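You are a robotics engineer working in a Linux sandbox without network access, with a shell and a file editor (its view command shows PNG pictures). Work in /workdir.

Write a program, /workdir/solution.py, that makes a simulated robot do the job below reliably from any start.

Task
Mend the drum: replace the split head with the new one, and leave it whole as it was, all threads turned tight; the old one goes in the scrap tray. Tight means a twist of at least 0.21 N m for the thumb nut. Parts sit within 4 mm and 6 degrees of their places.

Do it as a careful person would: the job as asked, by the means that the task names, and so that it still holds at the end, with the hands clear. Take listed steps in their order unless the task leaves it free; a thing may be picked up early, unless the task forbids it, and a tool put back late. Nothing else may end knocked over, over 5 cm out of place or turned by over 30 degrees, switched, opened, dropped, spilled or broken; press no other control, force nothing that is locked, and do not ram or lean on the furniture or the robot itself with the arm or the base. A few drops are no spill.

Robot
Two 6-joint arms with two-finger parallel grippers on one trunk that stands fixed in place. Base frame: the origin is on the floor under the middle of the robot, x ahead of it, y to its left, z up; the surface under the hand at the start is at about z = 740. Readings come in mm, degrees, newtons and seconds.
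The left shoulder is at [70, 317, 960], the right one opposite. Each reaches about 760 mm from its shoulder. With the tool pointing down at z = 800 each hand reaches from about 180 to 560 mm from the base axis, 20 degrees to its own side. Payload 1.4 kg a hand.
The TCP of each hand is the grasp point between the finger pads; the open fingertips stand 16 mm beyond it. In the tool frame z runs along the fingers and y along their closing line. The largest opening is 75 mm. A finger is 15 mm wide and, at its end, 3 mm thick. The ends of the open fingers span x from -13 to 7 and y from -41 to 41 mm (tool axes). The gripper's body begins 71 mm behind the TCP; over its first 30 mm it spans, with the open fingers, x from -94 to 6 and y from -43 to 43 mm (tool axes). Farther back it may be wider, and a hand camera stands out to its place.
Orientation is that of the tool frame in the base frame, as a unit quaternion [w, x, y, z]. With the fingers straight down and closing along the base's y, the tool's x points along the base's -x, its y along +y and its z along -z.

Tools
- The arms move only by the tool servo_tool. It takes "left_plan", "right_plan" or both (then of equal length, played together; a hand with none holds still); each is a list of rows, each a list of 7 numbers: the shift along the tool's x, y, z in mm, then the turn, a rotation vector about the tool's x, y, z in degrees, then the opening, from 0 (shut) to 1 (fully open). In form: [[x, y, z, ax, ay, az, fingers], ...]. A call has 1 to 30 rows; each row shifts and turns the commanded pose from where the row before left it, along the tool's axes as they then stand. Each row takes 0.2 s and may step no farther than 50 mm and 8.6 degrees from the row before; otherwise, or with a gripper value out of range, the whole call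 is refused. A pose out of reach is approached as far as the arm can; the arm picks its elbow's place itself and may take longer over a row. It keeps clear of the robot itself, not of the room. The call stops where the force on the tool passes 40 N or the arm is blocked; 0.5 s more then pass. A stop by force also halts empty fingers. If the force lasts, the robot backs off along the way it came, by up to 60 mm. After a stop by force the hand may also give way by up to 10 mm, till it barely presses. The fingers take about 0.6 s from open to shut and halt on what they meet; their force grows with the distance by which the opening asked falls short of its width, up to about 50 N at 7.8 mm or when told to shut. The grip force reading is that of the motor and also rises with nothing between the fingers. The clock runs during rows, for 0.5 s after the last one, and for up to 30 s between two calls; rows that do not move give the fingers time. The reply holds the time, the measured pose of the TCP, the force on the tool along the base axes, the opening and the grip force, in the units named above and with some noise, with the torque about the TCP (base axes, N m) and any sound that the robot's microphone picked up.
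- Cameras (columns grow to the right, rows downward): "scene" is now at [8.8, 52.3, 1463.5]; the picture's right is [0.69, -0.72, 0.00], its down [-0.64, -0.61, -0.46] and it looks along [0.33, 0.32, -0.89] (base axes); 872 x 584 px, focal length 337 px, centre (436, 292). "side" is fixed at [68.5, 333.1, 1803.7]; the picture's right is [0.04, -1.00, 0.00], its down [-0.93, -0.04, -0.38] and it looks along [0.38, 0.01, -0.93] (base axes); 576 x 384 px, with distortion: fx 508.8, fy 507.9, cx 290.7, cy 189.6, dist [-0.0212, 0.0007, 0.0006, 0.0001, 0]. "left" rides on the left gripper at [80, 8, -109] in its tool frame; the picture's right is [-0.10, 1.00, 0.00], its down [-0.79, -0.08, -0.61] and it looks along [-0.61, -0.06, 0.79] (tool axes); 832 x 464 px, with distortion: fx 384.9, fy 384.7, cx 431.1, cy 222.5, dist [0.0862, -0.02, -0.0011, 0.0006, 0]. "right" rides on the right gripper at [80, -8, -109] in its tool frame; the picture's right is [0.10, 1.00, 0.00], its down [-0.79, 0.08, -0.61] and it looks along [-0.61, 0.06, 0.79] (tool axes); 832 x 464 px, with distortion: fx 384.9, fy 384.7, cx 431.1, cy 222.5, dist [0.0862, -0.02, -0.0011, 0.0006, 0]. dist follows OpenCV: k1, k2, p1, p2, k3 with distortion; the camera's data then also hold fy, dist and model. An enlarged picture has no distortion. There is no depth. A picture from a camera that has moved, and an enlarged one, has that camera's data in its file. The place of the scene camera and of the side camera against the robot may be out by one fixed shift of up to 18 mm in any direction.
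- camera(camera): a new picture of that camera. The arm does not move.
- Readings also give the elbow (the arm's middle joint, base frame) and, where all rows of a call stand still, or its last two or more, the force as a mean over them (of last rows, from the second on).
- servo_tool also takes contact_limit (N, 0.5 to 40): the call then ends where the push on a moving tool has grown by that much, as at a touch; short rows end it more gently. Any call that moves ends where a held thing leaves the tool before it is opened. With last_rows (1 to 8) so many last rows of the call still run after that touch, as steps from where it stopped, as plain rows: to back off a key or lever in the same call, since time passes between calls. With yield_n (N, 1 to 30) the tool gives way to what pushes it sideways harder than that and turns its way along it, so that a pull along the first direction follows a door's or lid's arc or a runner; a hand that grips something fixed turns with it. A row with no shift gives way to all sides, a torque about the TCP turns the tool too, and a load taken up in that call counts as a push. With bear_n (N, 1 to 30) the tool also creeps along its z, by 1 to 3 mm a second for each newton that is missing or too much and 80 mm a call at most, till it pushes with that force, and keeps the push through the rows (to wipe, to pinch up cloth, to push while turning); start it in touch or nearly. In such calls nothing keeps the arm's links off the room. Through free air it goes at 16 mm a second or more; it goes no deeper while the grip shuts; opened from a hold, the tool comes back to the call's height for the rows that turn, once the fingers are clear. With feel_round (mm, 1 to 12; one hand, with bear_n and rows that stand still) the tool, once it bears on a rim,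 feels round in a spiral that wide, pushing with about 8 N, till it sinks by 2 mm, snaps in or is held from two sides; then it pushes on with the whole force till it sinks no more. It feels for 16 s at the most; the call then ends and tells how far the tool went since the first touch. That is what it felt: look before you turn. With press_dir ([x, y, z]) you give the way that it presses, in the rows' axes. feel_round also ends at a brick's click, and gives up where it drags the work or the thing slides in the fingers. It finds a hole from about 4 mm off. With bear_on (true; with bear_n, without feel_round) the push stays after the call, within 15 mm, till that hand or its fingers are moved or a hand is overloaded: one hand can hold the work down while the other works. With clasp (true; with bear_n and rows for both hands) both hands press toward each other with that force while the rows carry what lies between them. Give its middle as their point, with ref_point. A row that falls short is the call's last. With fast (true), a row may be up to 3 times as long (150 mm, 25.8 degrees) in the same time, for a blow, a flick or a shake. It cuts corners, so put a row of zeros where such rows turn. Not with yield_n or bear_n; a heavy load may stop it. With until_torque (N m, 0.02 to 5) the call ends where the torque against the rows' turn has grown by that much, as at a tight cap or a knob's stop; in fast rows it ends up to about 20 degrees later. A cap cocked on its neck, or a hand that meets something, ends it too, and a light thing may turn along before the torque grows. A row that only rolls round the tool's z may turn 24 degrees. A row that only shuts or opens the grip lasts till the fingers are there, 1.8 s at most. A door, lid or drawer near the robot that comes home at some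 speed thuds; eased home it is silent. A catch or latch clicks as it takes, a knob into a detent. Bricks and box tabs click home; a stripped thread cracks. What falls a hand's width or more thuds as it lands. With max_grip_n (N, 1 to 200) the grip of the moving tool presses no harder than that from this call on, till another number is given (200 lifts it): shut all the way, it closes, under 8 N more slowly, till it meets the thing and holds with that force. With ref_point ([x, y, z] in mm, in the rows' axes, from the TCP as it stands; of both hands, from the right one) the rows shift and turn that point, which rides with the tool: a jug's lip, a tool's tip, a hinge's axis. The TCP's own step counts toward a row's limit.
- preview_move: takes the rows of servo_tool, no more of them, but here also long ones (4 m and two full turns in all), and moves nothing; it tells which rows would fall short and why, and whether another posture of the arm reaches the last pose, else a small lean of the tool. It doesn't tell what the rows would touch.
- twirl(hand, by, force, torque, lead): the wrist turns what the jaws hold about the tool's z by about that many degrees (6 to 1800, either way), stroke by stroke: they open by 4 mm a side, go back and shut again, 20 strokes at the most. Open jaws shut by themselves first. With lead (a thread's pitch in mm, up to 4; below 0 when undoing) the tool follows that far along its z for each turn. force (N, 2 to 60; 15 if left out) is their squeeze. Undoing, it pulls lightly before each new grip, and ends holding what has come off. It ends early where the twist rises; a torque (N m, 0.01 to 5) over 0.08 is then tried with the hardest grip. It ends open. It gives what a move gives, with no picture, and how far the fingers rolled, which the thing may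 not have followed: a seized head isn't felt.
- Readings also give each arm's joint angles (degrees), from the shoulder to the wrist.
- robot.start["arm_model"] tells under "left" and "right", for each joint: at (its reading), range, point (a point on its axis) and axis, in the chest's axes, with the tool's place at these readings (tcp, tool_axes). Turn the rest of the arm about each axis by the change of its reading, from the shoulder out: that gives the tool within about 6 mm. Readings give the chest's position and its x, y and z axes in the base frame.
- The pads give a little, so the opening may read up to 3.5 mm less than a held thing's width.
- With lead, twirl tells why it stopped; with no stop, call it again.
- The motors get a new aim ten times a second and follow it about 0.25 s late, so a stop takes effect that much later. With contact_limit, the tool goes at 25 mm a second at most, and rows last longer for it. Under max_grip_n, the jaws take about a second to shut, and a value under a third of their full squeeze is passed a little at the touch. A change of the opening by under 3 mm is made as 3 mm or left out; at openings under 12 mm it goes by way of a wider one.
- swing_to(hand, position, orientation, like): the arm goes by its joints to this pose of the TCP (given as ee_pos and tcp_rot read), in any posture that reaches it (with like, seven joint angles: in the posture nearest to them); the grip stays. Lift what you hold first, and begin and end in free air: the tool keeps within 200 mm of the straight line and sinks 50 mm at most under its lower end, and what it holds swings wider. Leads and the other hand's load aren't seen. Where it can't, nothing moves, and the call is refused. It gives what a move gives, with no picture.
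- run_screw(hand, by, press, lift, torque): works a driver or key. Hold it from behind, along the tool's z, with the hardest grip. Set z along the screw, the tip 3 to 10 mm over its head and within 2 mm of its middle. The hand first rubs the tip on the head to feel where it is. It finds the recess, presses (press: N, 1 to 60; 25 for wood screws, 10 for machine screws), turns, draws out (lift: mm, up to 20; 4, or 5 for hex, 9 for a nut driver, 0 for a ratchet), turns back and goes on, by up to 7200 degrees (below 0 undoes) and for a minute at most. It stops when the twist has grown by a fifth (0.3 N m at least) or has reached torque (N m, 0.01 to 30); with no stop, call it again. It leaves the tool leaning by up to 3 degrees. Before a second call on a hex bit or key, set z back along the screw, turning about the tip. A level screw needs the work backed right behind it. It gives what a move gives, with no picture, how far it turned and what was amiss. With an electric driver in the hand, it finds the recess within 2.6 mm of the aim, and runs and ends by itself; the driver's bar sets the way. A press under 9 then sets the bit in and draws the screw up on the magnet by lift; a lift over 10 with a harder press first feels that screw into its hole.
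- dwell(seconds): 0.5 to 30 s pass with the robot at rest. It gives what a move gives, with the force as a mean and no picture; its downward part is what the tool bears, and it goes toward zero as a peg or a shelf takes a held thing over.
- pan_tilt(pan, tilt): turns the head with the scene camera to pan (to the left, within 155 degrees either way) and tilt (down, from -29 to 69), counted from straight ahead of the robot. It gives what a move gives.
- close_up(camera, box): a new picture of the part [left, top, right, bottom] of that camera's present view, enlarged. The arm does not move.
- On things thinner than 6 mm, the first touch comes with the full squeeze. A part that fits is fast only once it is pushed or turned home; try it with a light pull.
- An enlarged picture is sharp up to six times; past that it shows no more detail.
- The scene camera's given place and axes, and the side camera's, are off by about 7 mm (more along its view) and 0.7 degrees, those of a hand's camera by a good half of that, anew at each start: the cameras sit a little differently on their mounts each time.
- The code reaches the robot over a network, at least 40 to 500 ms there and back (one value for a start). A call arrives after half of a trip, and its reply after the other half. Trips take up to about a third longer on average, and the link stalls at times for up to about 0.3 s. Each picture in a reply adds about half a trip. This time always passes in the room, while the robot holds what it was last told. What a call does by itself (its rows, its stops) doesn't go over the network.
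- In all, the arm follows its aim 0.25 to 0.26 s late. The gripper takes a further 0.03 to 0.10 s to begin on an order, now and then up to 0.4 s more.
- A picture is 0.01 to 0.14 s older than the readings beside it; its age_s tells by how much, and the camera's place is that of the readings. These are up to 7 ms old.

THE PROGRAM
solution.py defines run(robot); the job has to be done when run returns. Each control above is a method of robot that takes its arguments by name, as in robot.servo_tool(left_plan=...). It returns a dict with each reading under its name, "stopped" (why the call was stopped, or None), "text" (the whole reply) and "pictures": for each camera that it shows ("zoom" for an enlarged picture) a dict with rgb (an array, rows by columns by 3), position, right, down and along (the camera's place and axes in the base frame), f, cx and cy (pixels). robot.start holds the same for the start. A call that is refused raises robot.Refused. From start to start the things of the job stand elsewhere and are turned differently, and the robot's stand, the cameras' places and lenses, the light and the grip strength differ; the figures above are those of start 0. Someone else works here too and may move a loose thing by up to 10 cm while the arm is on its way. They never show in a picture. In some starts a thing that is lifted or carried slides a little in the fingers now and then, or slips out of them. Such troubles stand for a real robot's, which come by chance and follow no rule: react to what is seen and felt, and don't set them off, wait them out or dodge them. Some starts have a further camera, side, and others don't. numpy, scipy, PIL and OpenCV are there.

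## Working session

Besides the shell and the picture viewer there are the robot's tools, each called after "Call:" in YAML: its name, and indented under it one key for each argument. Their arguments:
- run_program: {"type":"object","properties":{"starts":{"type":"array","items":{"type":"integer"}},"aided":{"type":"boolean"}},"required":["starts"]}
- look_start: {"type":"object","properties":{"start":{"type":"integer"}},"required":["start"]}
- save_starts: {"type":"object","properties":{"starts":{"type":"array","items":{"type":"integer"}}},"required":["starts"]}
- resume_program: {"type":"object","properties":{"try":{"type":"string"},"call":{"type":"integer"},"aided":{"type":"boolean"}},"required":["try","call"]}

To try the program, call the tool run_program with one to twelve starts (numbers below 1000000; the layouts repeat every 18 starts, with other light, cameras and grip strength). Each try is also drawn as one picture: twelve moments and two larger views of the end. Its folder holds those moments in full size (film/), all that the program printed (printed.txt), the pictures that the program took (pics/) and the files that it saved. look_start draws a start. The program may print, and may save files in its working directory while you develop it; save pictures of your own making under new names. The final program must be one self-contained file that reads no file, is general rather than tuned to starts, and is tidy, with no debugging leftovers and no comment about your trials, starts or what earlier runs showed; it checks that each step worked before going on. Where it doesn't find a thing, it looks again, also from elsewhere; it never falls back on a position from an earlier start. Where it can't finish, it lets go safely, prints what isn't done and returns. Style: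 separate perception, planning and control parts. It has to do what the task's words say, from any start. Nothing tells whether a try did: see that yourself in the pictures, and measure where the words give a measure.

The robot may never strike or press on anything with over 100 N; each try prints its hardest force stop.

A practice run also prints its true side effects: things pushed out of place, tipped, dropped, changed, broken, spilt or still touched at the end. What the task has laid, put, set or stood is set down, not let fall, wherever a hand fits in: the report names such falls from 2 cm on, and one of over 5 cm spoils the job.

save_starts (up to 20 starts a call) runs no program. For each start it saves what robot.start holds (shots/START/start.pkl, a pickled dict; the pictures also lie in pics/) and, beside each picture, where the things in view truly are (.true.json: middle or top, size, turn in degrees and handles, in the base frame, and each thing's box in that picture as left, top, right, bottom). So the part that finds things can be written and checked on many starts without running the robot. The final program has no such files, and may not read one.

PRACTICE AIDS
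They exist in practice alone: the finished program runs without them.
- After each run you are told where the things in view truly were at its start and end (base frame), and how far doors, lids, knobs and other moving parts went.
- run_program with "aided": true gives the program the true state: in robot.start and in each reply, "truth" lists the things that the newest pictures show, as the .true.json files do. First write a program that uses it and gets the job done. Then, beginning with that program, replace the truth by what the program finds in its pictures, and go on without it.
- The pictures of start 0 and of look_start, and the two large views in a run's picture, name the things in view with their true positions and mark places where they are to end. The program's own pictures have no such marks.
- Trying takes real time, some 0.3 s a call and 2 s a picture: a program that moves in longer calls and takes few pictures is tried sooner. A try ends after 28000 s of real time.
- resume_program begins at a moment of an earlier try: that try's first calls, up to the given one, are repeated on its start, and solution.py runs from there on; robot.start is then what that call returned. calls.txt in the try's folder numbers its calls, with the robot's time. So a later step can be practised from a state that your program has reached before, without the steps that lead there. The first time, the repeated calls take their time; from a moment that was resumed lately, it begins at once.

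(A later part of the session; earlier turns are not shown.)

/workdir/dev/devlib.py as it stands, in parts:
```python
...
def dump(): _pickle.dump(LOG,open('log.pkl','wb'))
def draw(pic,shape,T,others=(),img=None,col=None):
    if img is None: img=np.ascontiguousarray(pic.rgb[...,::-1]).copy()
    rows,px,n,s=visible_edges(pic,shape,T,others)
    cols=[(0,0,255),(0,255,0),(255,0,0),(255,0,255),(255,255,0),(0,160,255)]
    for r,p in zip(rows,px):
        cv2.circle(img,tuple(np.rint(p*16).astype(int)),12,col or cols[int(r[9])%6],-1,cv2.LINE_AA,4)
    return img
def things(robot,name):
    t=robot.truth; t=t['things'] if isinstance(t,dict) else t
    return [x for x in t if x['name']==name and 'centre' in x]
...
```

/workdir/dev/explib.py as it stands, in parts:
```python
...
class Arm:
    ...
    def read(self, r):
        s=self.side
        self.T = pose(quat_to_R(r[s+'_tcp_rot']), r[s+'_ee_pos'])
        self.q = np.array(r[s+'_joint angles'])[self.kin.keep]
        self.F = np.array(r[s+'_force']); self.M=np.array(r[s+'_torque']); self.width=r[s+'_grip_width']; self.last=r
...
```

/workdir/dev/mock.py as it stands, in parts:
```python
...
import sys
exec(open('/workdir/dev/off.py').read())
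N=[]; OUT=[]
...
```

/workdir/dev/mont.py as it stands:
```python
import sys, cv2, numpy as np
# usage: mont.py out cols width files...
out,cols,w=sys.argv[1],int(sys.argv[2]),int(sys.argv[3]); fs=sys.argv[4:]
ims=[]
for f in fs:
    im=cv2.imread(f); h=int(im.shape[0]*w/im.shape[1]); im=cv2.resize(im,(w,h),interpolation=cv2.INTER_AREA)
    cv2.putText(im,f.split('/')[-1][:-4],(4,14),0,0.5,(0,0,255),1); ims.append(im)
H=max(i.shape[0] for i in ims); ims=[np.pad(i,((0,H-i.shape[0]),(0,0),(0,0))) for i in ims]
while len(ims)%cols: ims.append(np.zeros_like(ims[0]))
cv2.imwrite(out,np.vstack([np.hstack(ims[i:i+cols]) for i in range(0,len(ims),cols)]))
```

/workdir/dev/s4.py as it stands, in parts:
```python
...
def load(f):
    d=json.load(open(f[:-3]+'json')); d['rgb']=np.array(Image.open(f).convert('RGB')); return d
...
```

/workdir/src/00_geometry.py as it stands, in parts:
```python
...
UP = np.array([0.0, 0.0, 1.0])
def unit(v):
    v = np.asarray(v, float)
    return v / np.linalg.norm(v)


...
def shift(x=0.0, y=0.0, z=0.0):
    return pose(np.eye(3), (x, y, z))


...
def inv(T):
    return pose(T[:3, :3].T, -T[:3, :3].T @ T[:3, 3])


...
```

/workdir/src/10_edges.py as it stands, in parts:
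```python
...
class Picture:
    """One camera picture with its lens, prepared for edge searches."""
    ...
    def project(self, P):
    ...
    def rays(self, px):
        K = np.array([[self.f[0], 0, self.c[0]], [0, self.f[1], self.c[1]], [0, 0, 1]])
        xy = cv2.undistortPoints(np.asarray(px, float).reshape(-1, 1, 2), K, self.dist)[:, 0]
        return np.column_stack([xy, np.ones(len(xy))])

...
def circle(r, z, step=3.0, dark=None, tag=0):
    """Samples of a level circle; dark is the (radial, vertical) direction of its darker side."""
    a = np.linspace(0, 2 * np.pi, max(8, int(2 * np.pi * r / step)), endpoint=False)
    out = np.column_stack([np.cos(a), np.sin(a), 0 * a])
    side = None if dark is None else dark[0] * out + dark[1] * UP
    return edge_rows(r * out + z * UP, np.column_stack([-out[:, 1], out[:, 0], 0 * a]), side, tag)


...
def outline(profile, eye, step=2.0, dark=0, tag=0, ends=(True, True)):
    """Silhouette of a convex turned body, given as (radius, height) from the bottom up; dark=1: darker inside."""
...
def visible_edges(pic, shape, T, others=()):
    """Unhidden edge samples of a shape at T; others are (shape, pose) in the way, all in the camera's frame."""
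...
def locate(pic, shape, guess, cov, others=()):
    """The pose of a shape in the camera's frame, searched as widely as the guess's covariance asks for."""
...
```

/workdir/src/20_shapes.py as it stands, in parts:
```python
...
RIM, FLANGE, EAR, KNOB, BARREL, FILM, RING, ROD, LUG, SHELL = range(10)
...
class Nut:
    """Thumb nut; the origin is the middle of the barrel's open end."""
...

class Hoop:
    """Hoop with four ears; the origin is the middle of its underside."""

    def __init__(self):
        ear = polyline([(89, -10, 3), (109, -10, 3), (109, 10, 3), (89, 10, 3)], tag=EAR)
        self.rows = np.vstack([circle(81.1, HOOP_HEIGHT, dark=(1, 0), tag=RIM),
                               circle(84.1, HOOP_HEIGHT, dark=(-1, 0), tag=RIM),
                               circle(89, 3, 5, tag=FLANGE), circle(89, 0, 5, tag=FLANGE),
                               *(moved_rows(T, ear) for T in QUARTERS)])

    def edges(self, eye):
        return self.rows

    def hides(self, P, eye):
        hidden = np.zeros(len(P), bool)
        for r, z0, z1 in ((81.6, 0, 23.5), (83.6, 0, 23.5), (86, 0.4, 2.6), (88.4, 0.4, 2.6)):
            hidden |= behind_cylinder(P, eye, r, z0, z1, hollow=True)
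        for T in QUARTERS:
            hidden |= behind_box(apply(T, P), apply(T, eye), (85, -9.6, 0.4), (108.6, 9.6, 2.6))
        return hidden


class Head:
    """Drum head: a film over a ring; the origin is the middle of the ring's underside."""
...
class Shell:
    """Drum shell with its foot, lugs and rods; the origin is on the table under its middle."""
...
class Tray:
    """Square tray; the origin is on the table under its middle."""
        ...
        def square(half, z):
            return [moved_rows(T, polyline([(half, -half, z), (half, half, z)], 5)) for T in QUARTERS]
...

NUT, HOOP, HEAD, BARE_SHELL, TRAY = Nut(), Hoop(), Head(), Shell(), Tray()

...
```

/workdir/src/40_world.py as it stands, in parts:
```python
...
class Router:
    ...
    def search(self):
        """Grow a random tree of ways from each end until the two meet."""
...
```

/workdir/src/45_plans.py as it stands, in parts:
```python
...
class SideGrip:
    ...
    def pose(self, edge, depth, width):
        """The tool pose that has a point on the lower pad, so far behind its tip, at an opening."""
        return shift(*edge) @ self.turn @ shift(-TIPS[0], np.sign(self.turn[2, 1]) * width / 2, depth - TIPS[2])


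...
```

```bash
cd /workdir && cat > /tmp/d.py <<'E'
import re,glob
for f in sorted(glob.glob('runs/018*/notes.txt')):
    L=open(f).read().split('\n'); out=[]
    for i,l in enumerate(L):
        if l.startswith('NUT'):
            lean=re.search(r"'lean': (-?\d+)",l)[1]; h=[]
            j=i+1
            while j<len(L) and not L[j].startswith(('STOOD','NUT')):
                m=re.search(r'held #.*sup (\S+).*origin \[(.*?)\] tilt (\S+)',L[j])
                if m: h.append('%s t%s'%(','.join('%.1f'%float(x) for x in m[2].split()),m[3]))
                j+=1
            out.append(f'L{lean}: '+' > '.join(h))
    print(f[9:16],' | '.join(out))
E
python3 /tmp/d.py; grep -n -A2 "CHECKPOINT picked" runs/017_start114/notes.txt | head -3; n=$(grep -A40 "CHECKPOINT picked" runs/017_start114/notes.txt | grep -o "held # [0-9]*" | head -2 | tail -1 | cut -d' ' -f3); ls runs/017_start114/o01[5-9]* | tr '\n' ' '; echo $n
```

```text
start0/ L0: 1.5,1.5,-0.8 t1.1 > -0.4,0.7,0.2 t0.6 | L0: -0.3,-1.0,0.0 t0.1 > -0.3,-0.0,0.7 t0.3 | L0: -0.7,0.3,1.6 t0.5 > -0.1,0.1,0.0 t0.4 | L0: -1.7,-0.3,-0.6 t0.9 > -0.2,-0.1,0.5 t1.4
start1/ L36: -0.7,-0.1,1.6 t0.8 > 0.7,0.2,-1.0 t0.8 | L0: -1.2,0.8,0.1 t0.2 > 1.3,-0.7,-0.7 t0.9 | L0: -0.9,0.2,-0.7 t1.3 > -0.1,-0.2,0.4 t0.8 | L0: -7.6,-2.7,-0.3 t2.2 > 0.2,-0.3,0.1 t1.6
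start12 L36: -0.7,0.8,0.3 t1.5 > 0.2,0.1,-0.2 t1.0 | L0: 0.5,-0.8,-1.3 t0.9 > -4.6,-0.5,1.1 t8.7 | L0: -1.2,-0.3,1.0 t1.3 > -0.1,0.1,0.1 t0.7 | L0: -3.2,-2.0,-0.2 t2.9 > -0.3,-0.0,0.2 t2.0
start14 L36: -0.8,0.0,-1.2 t1.0 > 0.2,0.1,-0.4 t1.3 | L0: 0.4,-0.0,-0.9 t0.7 > 0.1,0.0,-0.2 t1.3 | L0: -1.2,1.3,0.5 t0.7 > -0.4,0.0,0.6 t0.2 | L0: -0.0,1.4,-3.1 t1.0 > -1.0,1.5,1.0 t0.7
start17 L8: 0.1,-0.2,-0.7 t1.0 > 0.0,0.0,-0.0 t1.1 | L0: 1.6,-0.4,-0.2 t2.5 > -0.1,0.0,-0.2 t1.7 | L0: -0.6,0.0,-0.3 t0.6 > 0.1,-0.0,-0.2 t0.8 | L0: 1.6,0.8,-1.8 t1.3 > 0.0,0.2,0.0 t1.5
start2/ L0: -0.1,0.2,-1.2 t0.5 > -0.0,0.0,-0.0 t0.9 | L0: -2.9,0.9,1.6 t1.5 > -0.6,0.1,0.0 t3.5 | L36: -2.0,-0.2,-1.2 t0.7 > 0.0,-0.1,-0.0 t0.8 | L16: 
start29 L36: -1.2,0.5,0.2 t1.2 > 0.2,-0.0,-0.3 t1.6 | L0: -3.2,-1.2,0.3 t4.6 > 2.7,-1.1,-1.4 t2.5 | L0: -0.9,0.2,0.3 t0.6 > -0.1,0.1,0.2 t0.2 | L0: -0.2,1.4,-2.6 t3.1 > -1.2,0.4,0.2 t4.5
start5/ L8: 2.0,2.4,-1.5 t0.8 > 0.1,-0.1,-0.1 t0.7 | L0: -1.1,-0.5,0.7 t1.9 > -0.3,-0.1,-0.4 t0.5 | L0: -0.6,1.7,-0.1 t1.1 > -0.1,0.2,0.1 t0.3 | L0: -1.2,2.2,0.0 t2.6 > 0.1,0.1,-0.3 t1.9
80:CHECKPOINT picked 107
81-   route 4 0
82- held # 109 sup 0.64 n 56 moved [ 0.41  0.08 -0.8  -0.1   0.02 -0.  ] origin [ 0.42  0.13 -0.8 ] tilt 0.7
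runs/017_start114/o0150.jpg runs/017_start114/o0153.jpg runs/017_start114/o0154.jpg runs/017_start114/o0159.jpg runs/017_start114/o0165.jpg runs/017_start114/o0171.jpg runs/017_start114/o0177.jpg runs/017_start114/o0183.jpg runs/017_start114/o0189.jpg runs/017_start114/o0195.jpg 113
```

```bash
cd /workdir && python3 dev/mont.py view/m1.png 3 620 runs/017_start114/o0109.jpg runs/017_start114/o0110.jpg runs/017_start114/o0113.jpg runs/017_start114/o0114.jpg $(ls runs/018_start12/o*.jpg | sed -n '1p') $(grep -B1 -A0 "tilt 8.7" runs/018_start12/notes.txt | grep -o "held # [0-9]*" | awk '{printf "runs/018_start12/o%04d.jpg ", $3}'); sed -n 82,100p runs/017_start114/notes.txt | cut -c1-160
```

```text
 held # 109 sup 0.64 n 56 moved [ 0.41  0.08 -0.8  -0.1   0.02 -0.  ] origin [ 0.42  0.13 -0.8 ] tilt 0.7
   true ([314.0, -69.0, 856.0], -171.0, 1) est [312.07 -68.86 855.96]
 look drum 1.5 # 110 sup 0.44 n 724 sur 2.8 d [-0.2  0.8 -0.9  0.   0.1 -0.3] est [410.8 -67. ] 2.6 true ([414.0, -66.0, 783.0], -134.0, 0)
INSERT 0 [0. 0. 0.] miss [ 0.51 -1.17 -0.44] F [-0.8  1.9  4.9]
 held # 113 sup 0.64 n 56 moved [ 0.02  0.   -0.08 -0.04 -0.   -0.  ] origin [ 0.02  0.02 -0.08] tilt 0.7
   true ([314.0, -69.0, 856.0], -171.0, 1) est [311.3  -69.86 856.41]
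 look drum 1.5 # 114 sup 0.45 n 725 sur 0.7 d [-0.7 -0.6 -0.2  0.   0.  -0.1] est [410.9 -66.5] 2.3 true ([414.0, -66.0, 783.0], -134.0, 0)
INSERT 1 [-0.31  0.7   0.  ] miss [ 1.15 -1.2  -0.44] F [ 3.7 -4.4  8.5]
 held # 117 sup 0.64 n 56 moved [-0.02 -0.02  0.02 -0.08  0.05  0.  ] origin [0.   0.02 0.02] tilt 0.9
   true ([314.0, -70.0, 860.0], -171.0, 1) est [311.59 -70.96 859.8 ]
 look drum 1.5 # 118 sup 0.45 n 734 sur 0.1 d [-0.2 -0.2  0.  -0.  -0.  -0.1] est [410.4 -67.2] 2.2 true ([414.0, -66.0, 783.0], -134.0, 0)
INSERT 2 [0.75 1.3  0.  ] miss [-0.26 -0.03 -0.58] F [ 1.  -1.3  6.8]
 held # 121 sup 0.63 n 56 moved [-0.04  0.   -0.04 -0.06 -0.06 -0.  ] origin [-0.07  0.03 -0.04] tilt 1.2
   true ([314.0, -71.0, 863.0], -171.0, 1) est [312.58 -71.5  862.94]
 look drum 1.5 # 122 sup 0.44 n 743 sur 0.8 d [ 0.6 -0.  -0.2 -0.   0.   0.1] est [410.2 -67.3] 2.1 true ([414.0, -66.0, 783.0], -134.0, 0)
INSERT 3 [0.91 1.32 0.  ] miss [-0.25  0.64 -0.54] F [ 3.  -5.5  7.8]
 held # 125 sup 0.64 n 56 moved [ 0.04  0.01 -0.08 -0.19 -0.03 -0.  ] origin [ 0.03  0.11 -0.08] tilt 0.6
   true ([312.0, -68.0, 853.0], -171.0, 0) est [310.16 -68.6  853.39]
 look drum 1.5 # 126 sup 0.45 n 711 sur 0.6 d [-0.2  0.7 -0.2  0.   0.  -0.1] est [410.7 -67.2] 2.2 true ([414.0, -66.0, 783.0], -134.0, 0)
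```

View /workdir/view/m1.png

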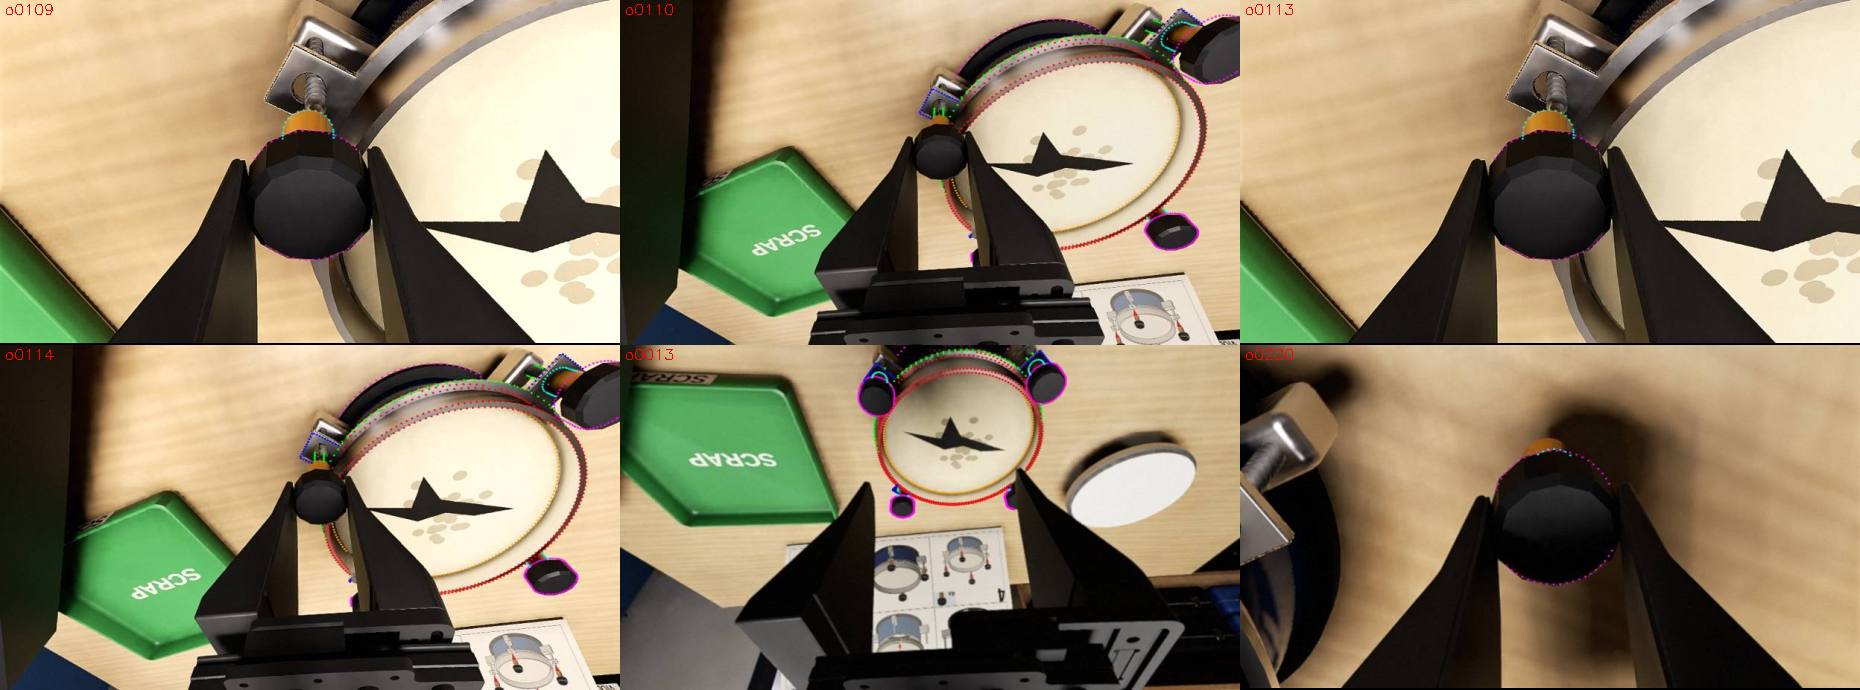

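```bash
cd /workdir && python3 - <<'E'
import glob,cv2,numpy as np,json
ims=[]
for r in ('017_start114','017_start1','017_start29','018_start14','018_start29','018_start5'):
    fs=sorted(glob.glob(f'runs/{r}/pics/*zoom.png'))
    fs=[f for f in fs if json.load(open(f[:-3]+'json')).get('f',0)>850]
    pick=[fs[i] for i in ((0,3,7,8) if r.startswith('017') and len(fs)>8 else (0,2,4,6)) if i<len(fs)]
    for f in pick:
        im=cv2.imread(f)[0:220,310:530]; im=cv2.resize(im,(330,330),interpolation=cv2.INTER_CUBIC); cv2.putText(im,r[4:]+f[-13:-9],(3,14),0,0.5,(0,0,255),1); ims.append(im)
while len(ims)%6: ims.append(ims[0]*0)
cv2.imwrite('view/m1.png',np.vstack([np.hstack(ims[i:i+6]) for i in range(0,len(ims),6)]))
E
```

```text
(no output)
```

View /workdir/view/m1.png

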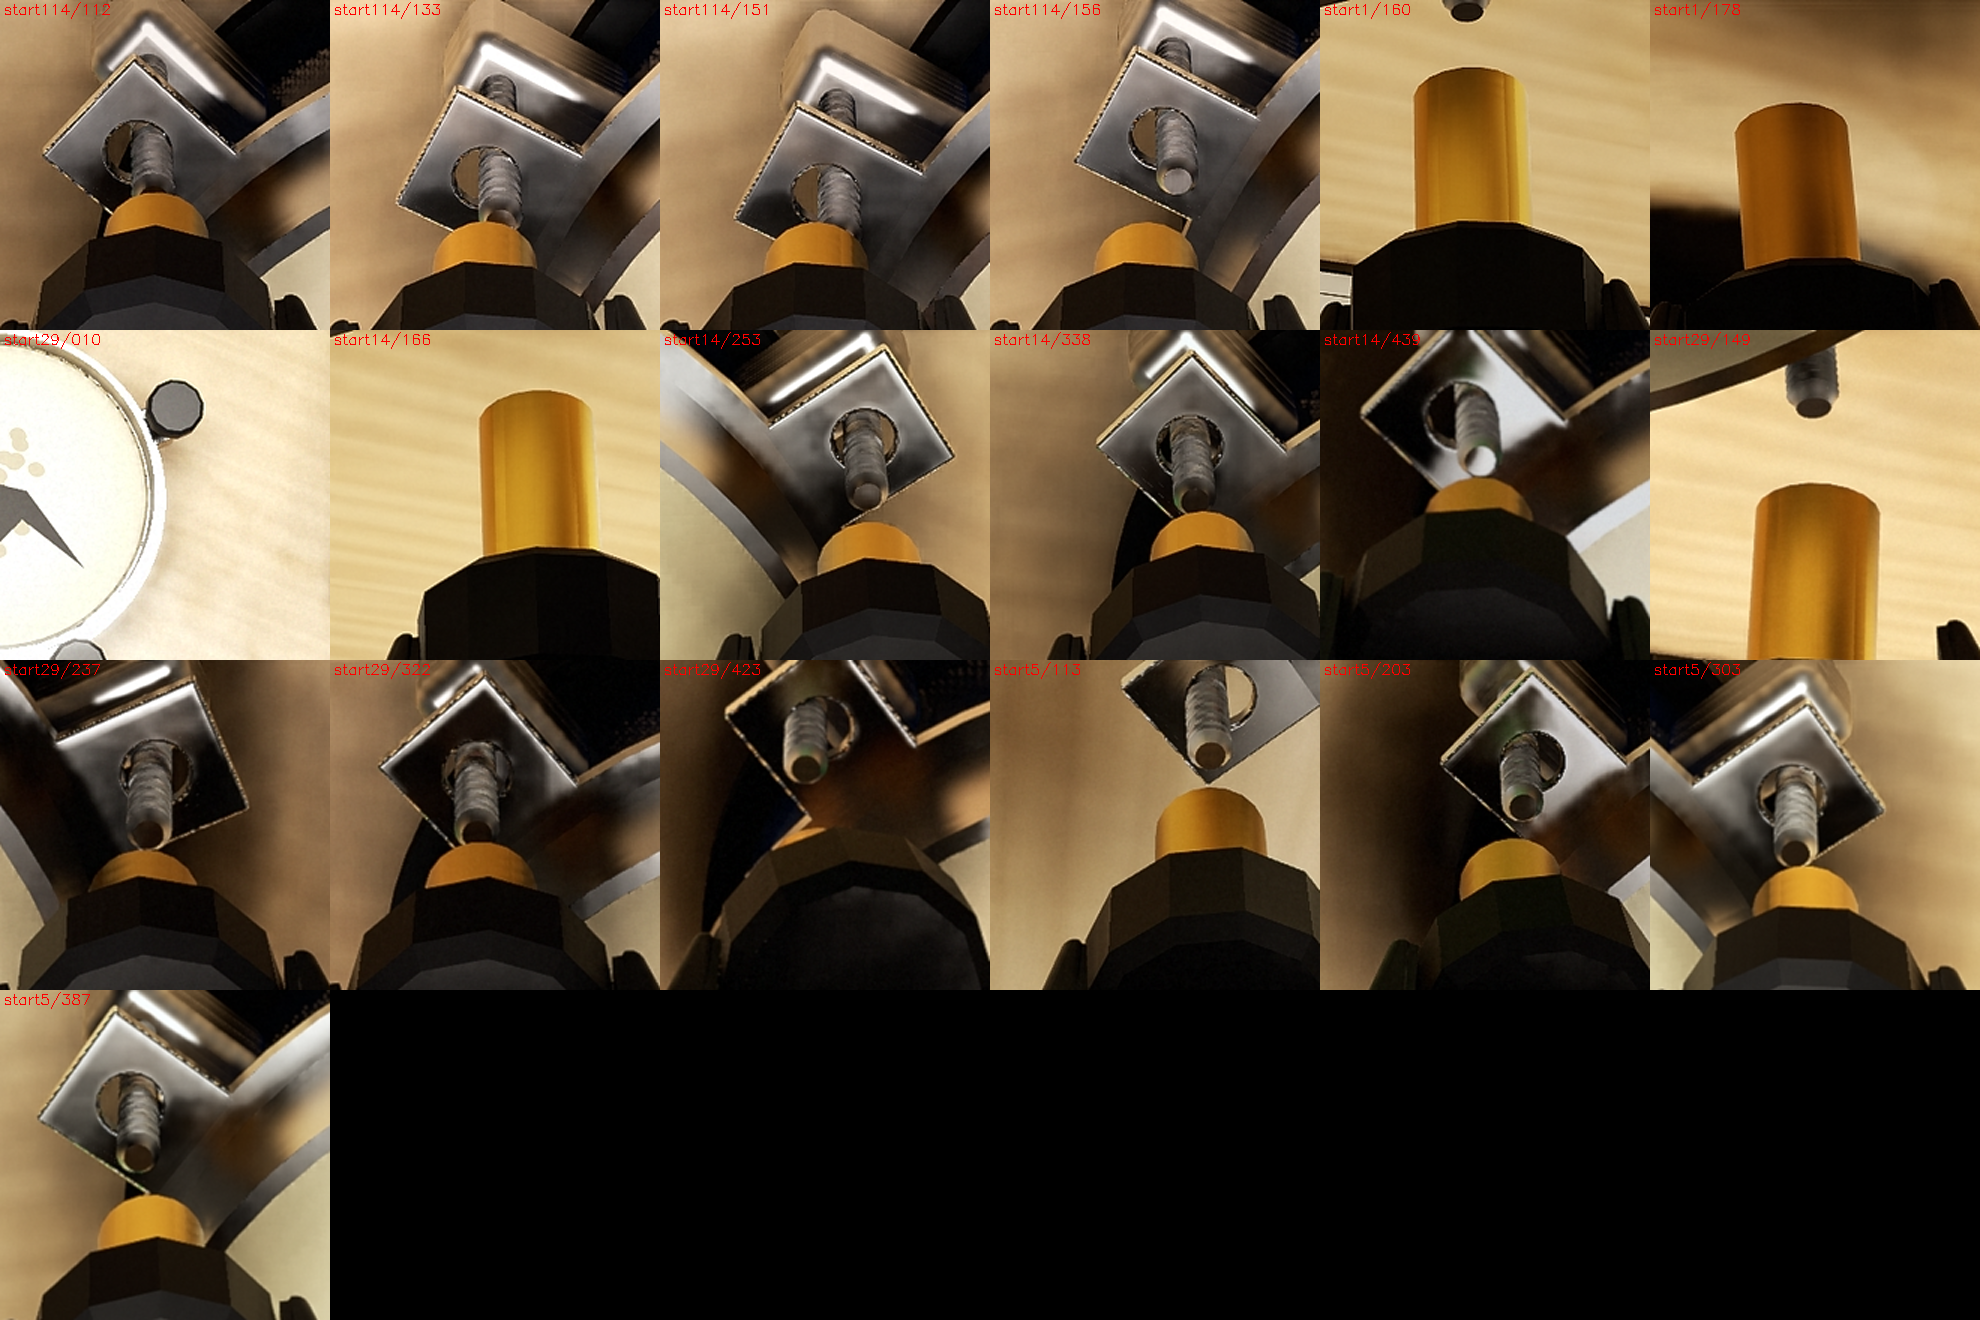

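```bash
cd /workdir && python3 - <<'E'
p='src/20_shapes.py'; s=open(p).read()
s=s.replace('''class Hoop:
    """Hoop with four ears''','''class RodTip:
    """The end of a rod that stands out over the hoop; the origin is the middle of its flat top."""

    def edges(self, eye):
        return np.vstack([outline([(2.95, -13), (2.95, -1.1), (2, 0)], eye, 0.5, tag=ROD, ends=(False, False)),
                          circle(2, 0, 0.3, tag=ROD)])

    def hides(self, P, eye):
        return np.zeros(len(P), bool)


class Hoop:
    """Hoop with four ears''')
s=s.replace("NUT, HOOP, HEAD, BARE_SHELL, TRAY = Nut(), Hoop(), Head(), Shell(), Tray()","NUT, ROD_TIP, HOOP, HEAD, BARE_SHELL, TRAY = Nut(), RodTip(), Hoop(), Head(), Shell(), Tray()")
open(p,'w').write(s)
E
cat > dev/r1.py <<'E'
exec(open('/workdir/dev/off.py').read())
import json
exec(open('/workdir/dev/devlib.py').read().split('def draw')[1].join(['def draw','']).split('def things')[0])
def load(f):
    d=json.load(open(f[:-3]+'json')); d['rgb']=cv2.imread(f)[...,::-1]; return Picture(d)
ims=[]; rng=np.random.default_rng(1)
for r in sorted(glob.glob('runs/018*')):
    fs=[f for f in sorted(glob.glob(r+'/pics/*zoom.png')) if 880<json.load(open(f[:-3]+'json'))['f']<900]
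    for f in fs[0::2]:
        pic=load(f); side='left'
        ray=pic.rays([[425,225]])[0]
        up=pic.pose[:3,:3].T@UP
        knob=unit(ray)*141
        R=pic.pose[:3,:3].T
        fit=locate(pic,NUT,pose(R,knob-30*up),np.diag(np.square([5,5,3,3,3,.1])))
        g=fit.T@shift(z=-20.3); g[:3,:3]=R
        out=[]; t=time.time()
        for k in range(4):
            f2=locate(pic,ROD_TIP,g@shift(*rng.normal(0,1.2,2)),np.diag(np.square([2.5,2.5,.3,1.5,1.5,.1])),[(NUT,fit.T)])
            out.append(f2)
        P=np.array([(inv(g)@o.T)[:2,3] for o in out])
        img=np.ascontiguousarray(pic.rgb[...,::-1]); c=np.rint(pic.project(out[0].T[:3,3])).astype(int)
        big=cv2.resize(np.pad(img,((99,99),(0,0),(0,0)))[c[1]+99-65:c[1]+99+35,c[0]-50:c[0]+50],None,fx=2.8,fy=2.8,interpolation=cv2.INTER_CUBIC)
        for p in visible_edges(pic,ROD_TIP,out[0].T,[(NUT,fit.T)])[1][::2]: cv2.circle(big,tuple(np.rint(((p-c+[50,65])+.5)*2.8).astype(int)),1,(0,255,0),-1)
        cv2.putText(big,'%s %.2f sd%.1f'%(r[14:],out[0].support,np.abs(P-P[0]).max()),(3,14),0,0.5,(0,0,255),1); ims.append(big)
while len(ims)%7: ims.append(ims[0]*0)
cv2.imwrite('view/m1.png',np.vstack([np.hstack(ims[i:i+7]) for i in range(0,len(ims),7)])); print(time.time()-t)
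E
python3 dev/r1.py
```

```text
Traceback (most recent call last):
  File "/workdir/dev/r1.py", line 23, in <module>
    big=cv2.resize(np.pad(img,((99,99),(0,0),(0,0)))[c[1]+99-65:c[1]+99+35,c[0]-50:c[0]+50],None,fx=2.8,fy=2.8,interpolation=cv2.INTER_CUBIC)
cv2.error: OpenCV(4.12.0) /io/opencv/modules/imgproc/src/resize.cpp:4208: error: (-215:Assertion failed) !ssize.empty() in function 'resize'
```

View /workdir/view/m1.png

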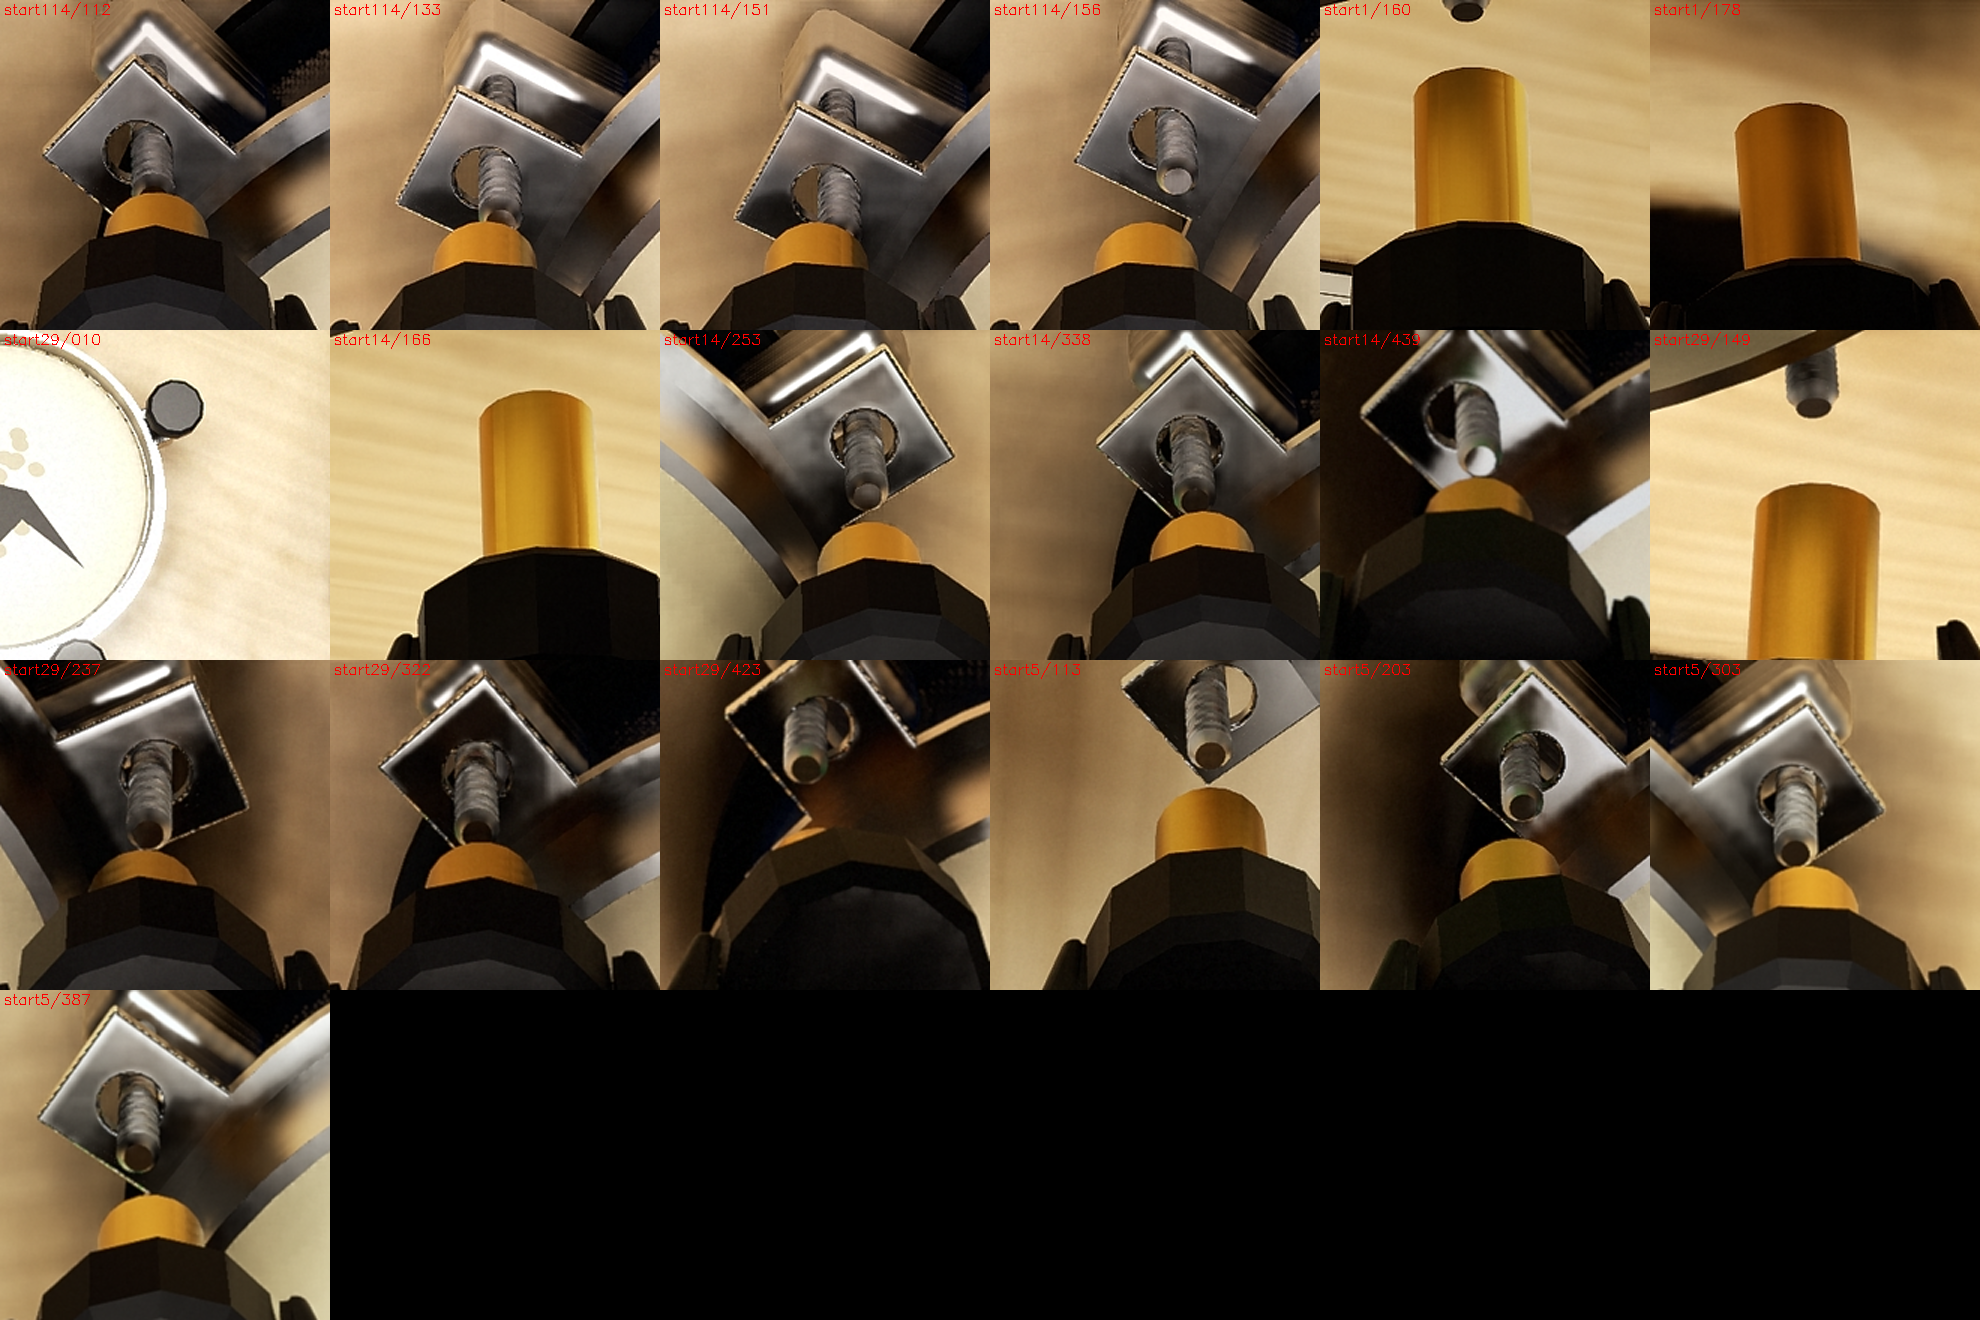

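```bash
cd /workdir && sed -i 's/        img=np.ascontiguousarray(pic.rgb\[...,::-1\]); c=/        if not pic.free(pic.project(g[None,:3,3]))[0]: continue\n&/' dev/r1.py && python3 dev/r1.py
```

```text
0.43252110481262207
```

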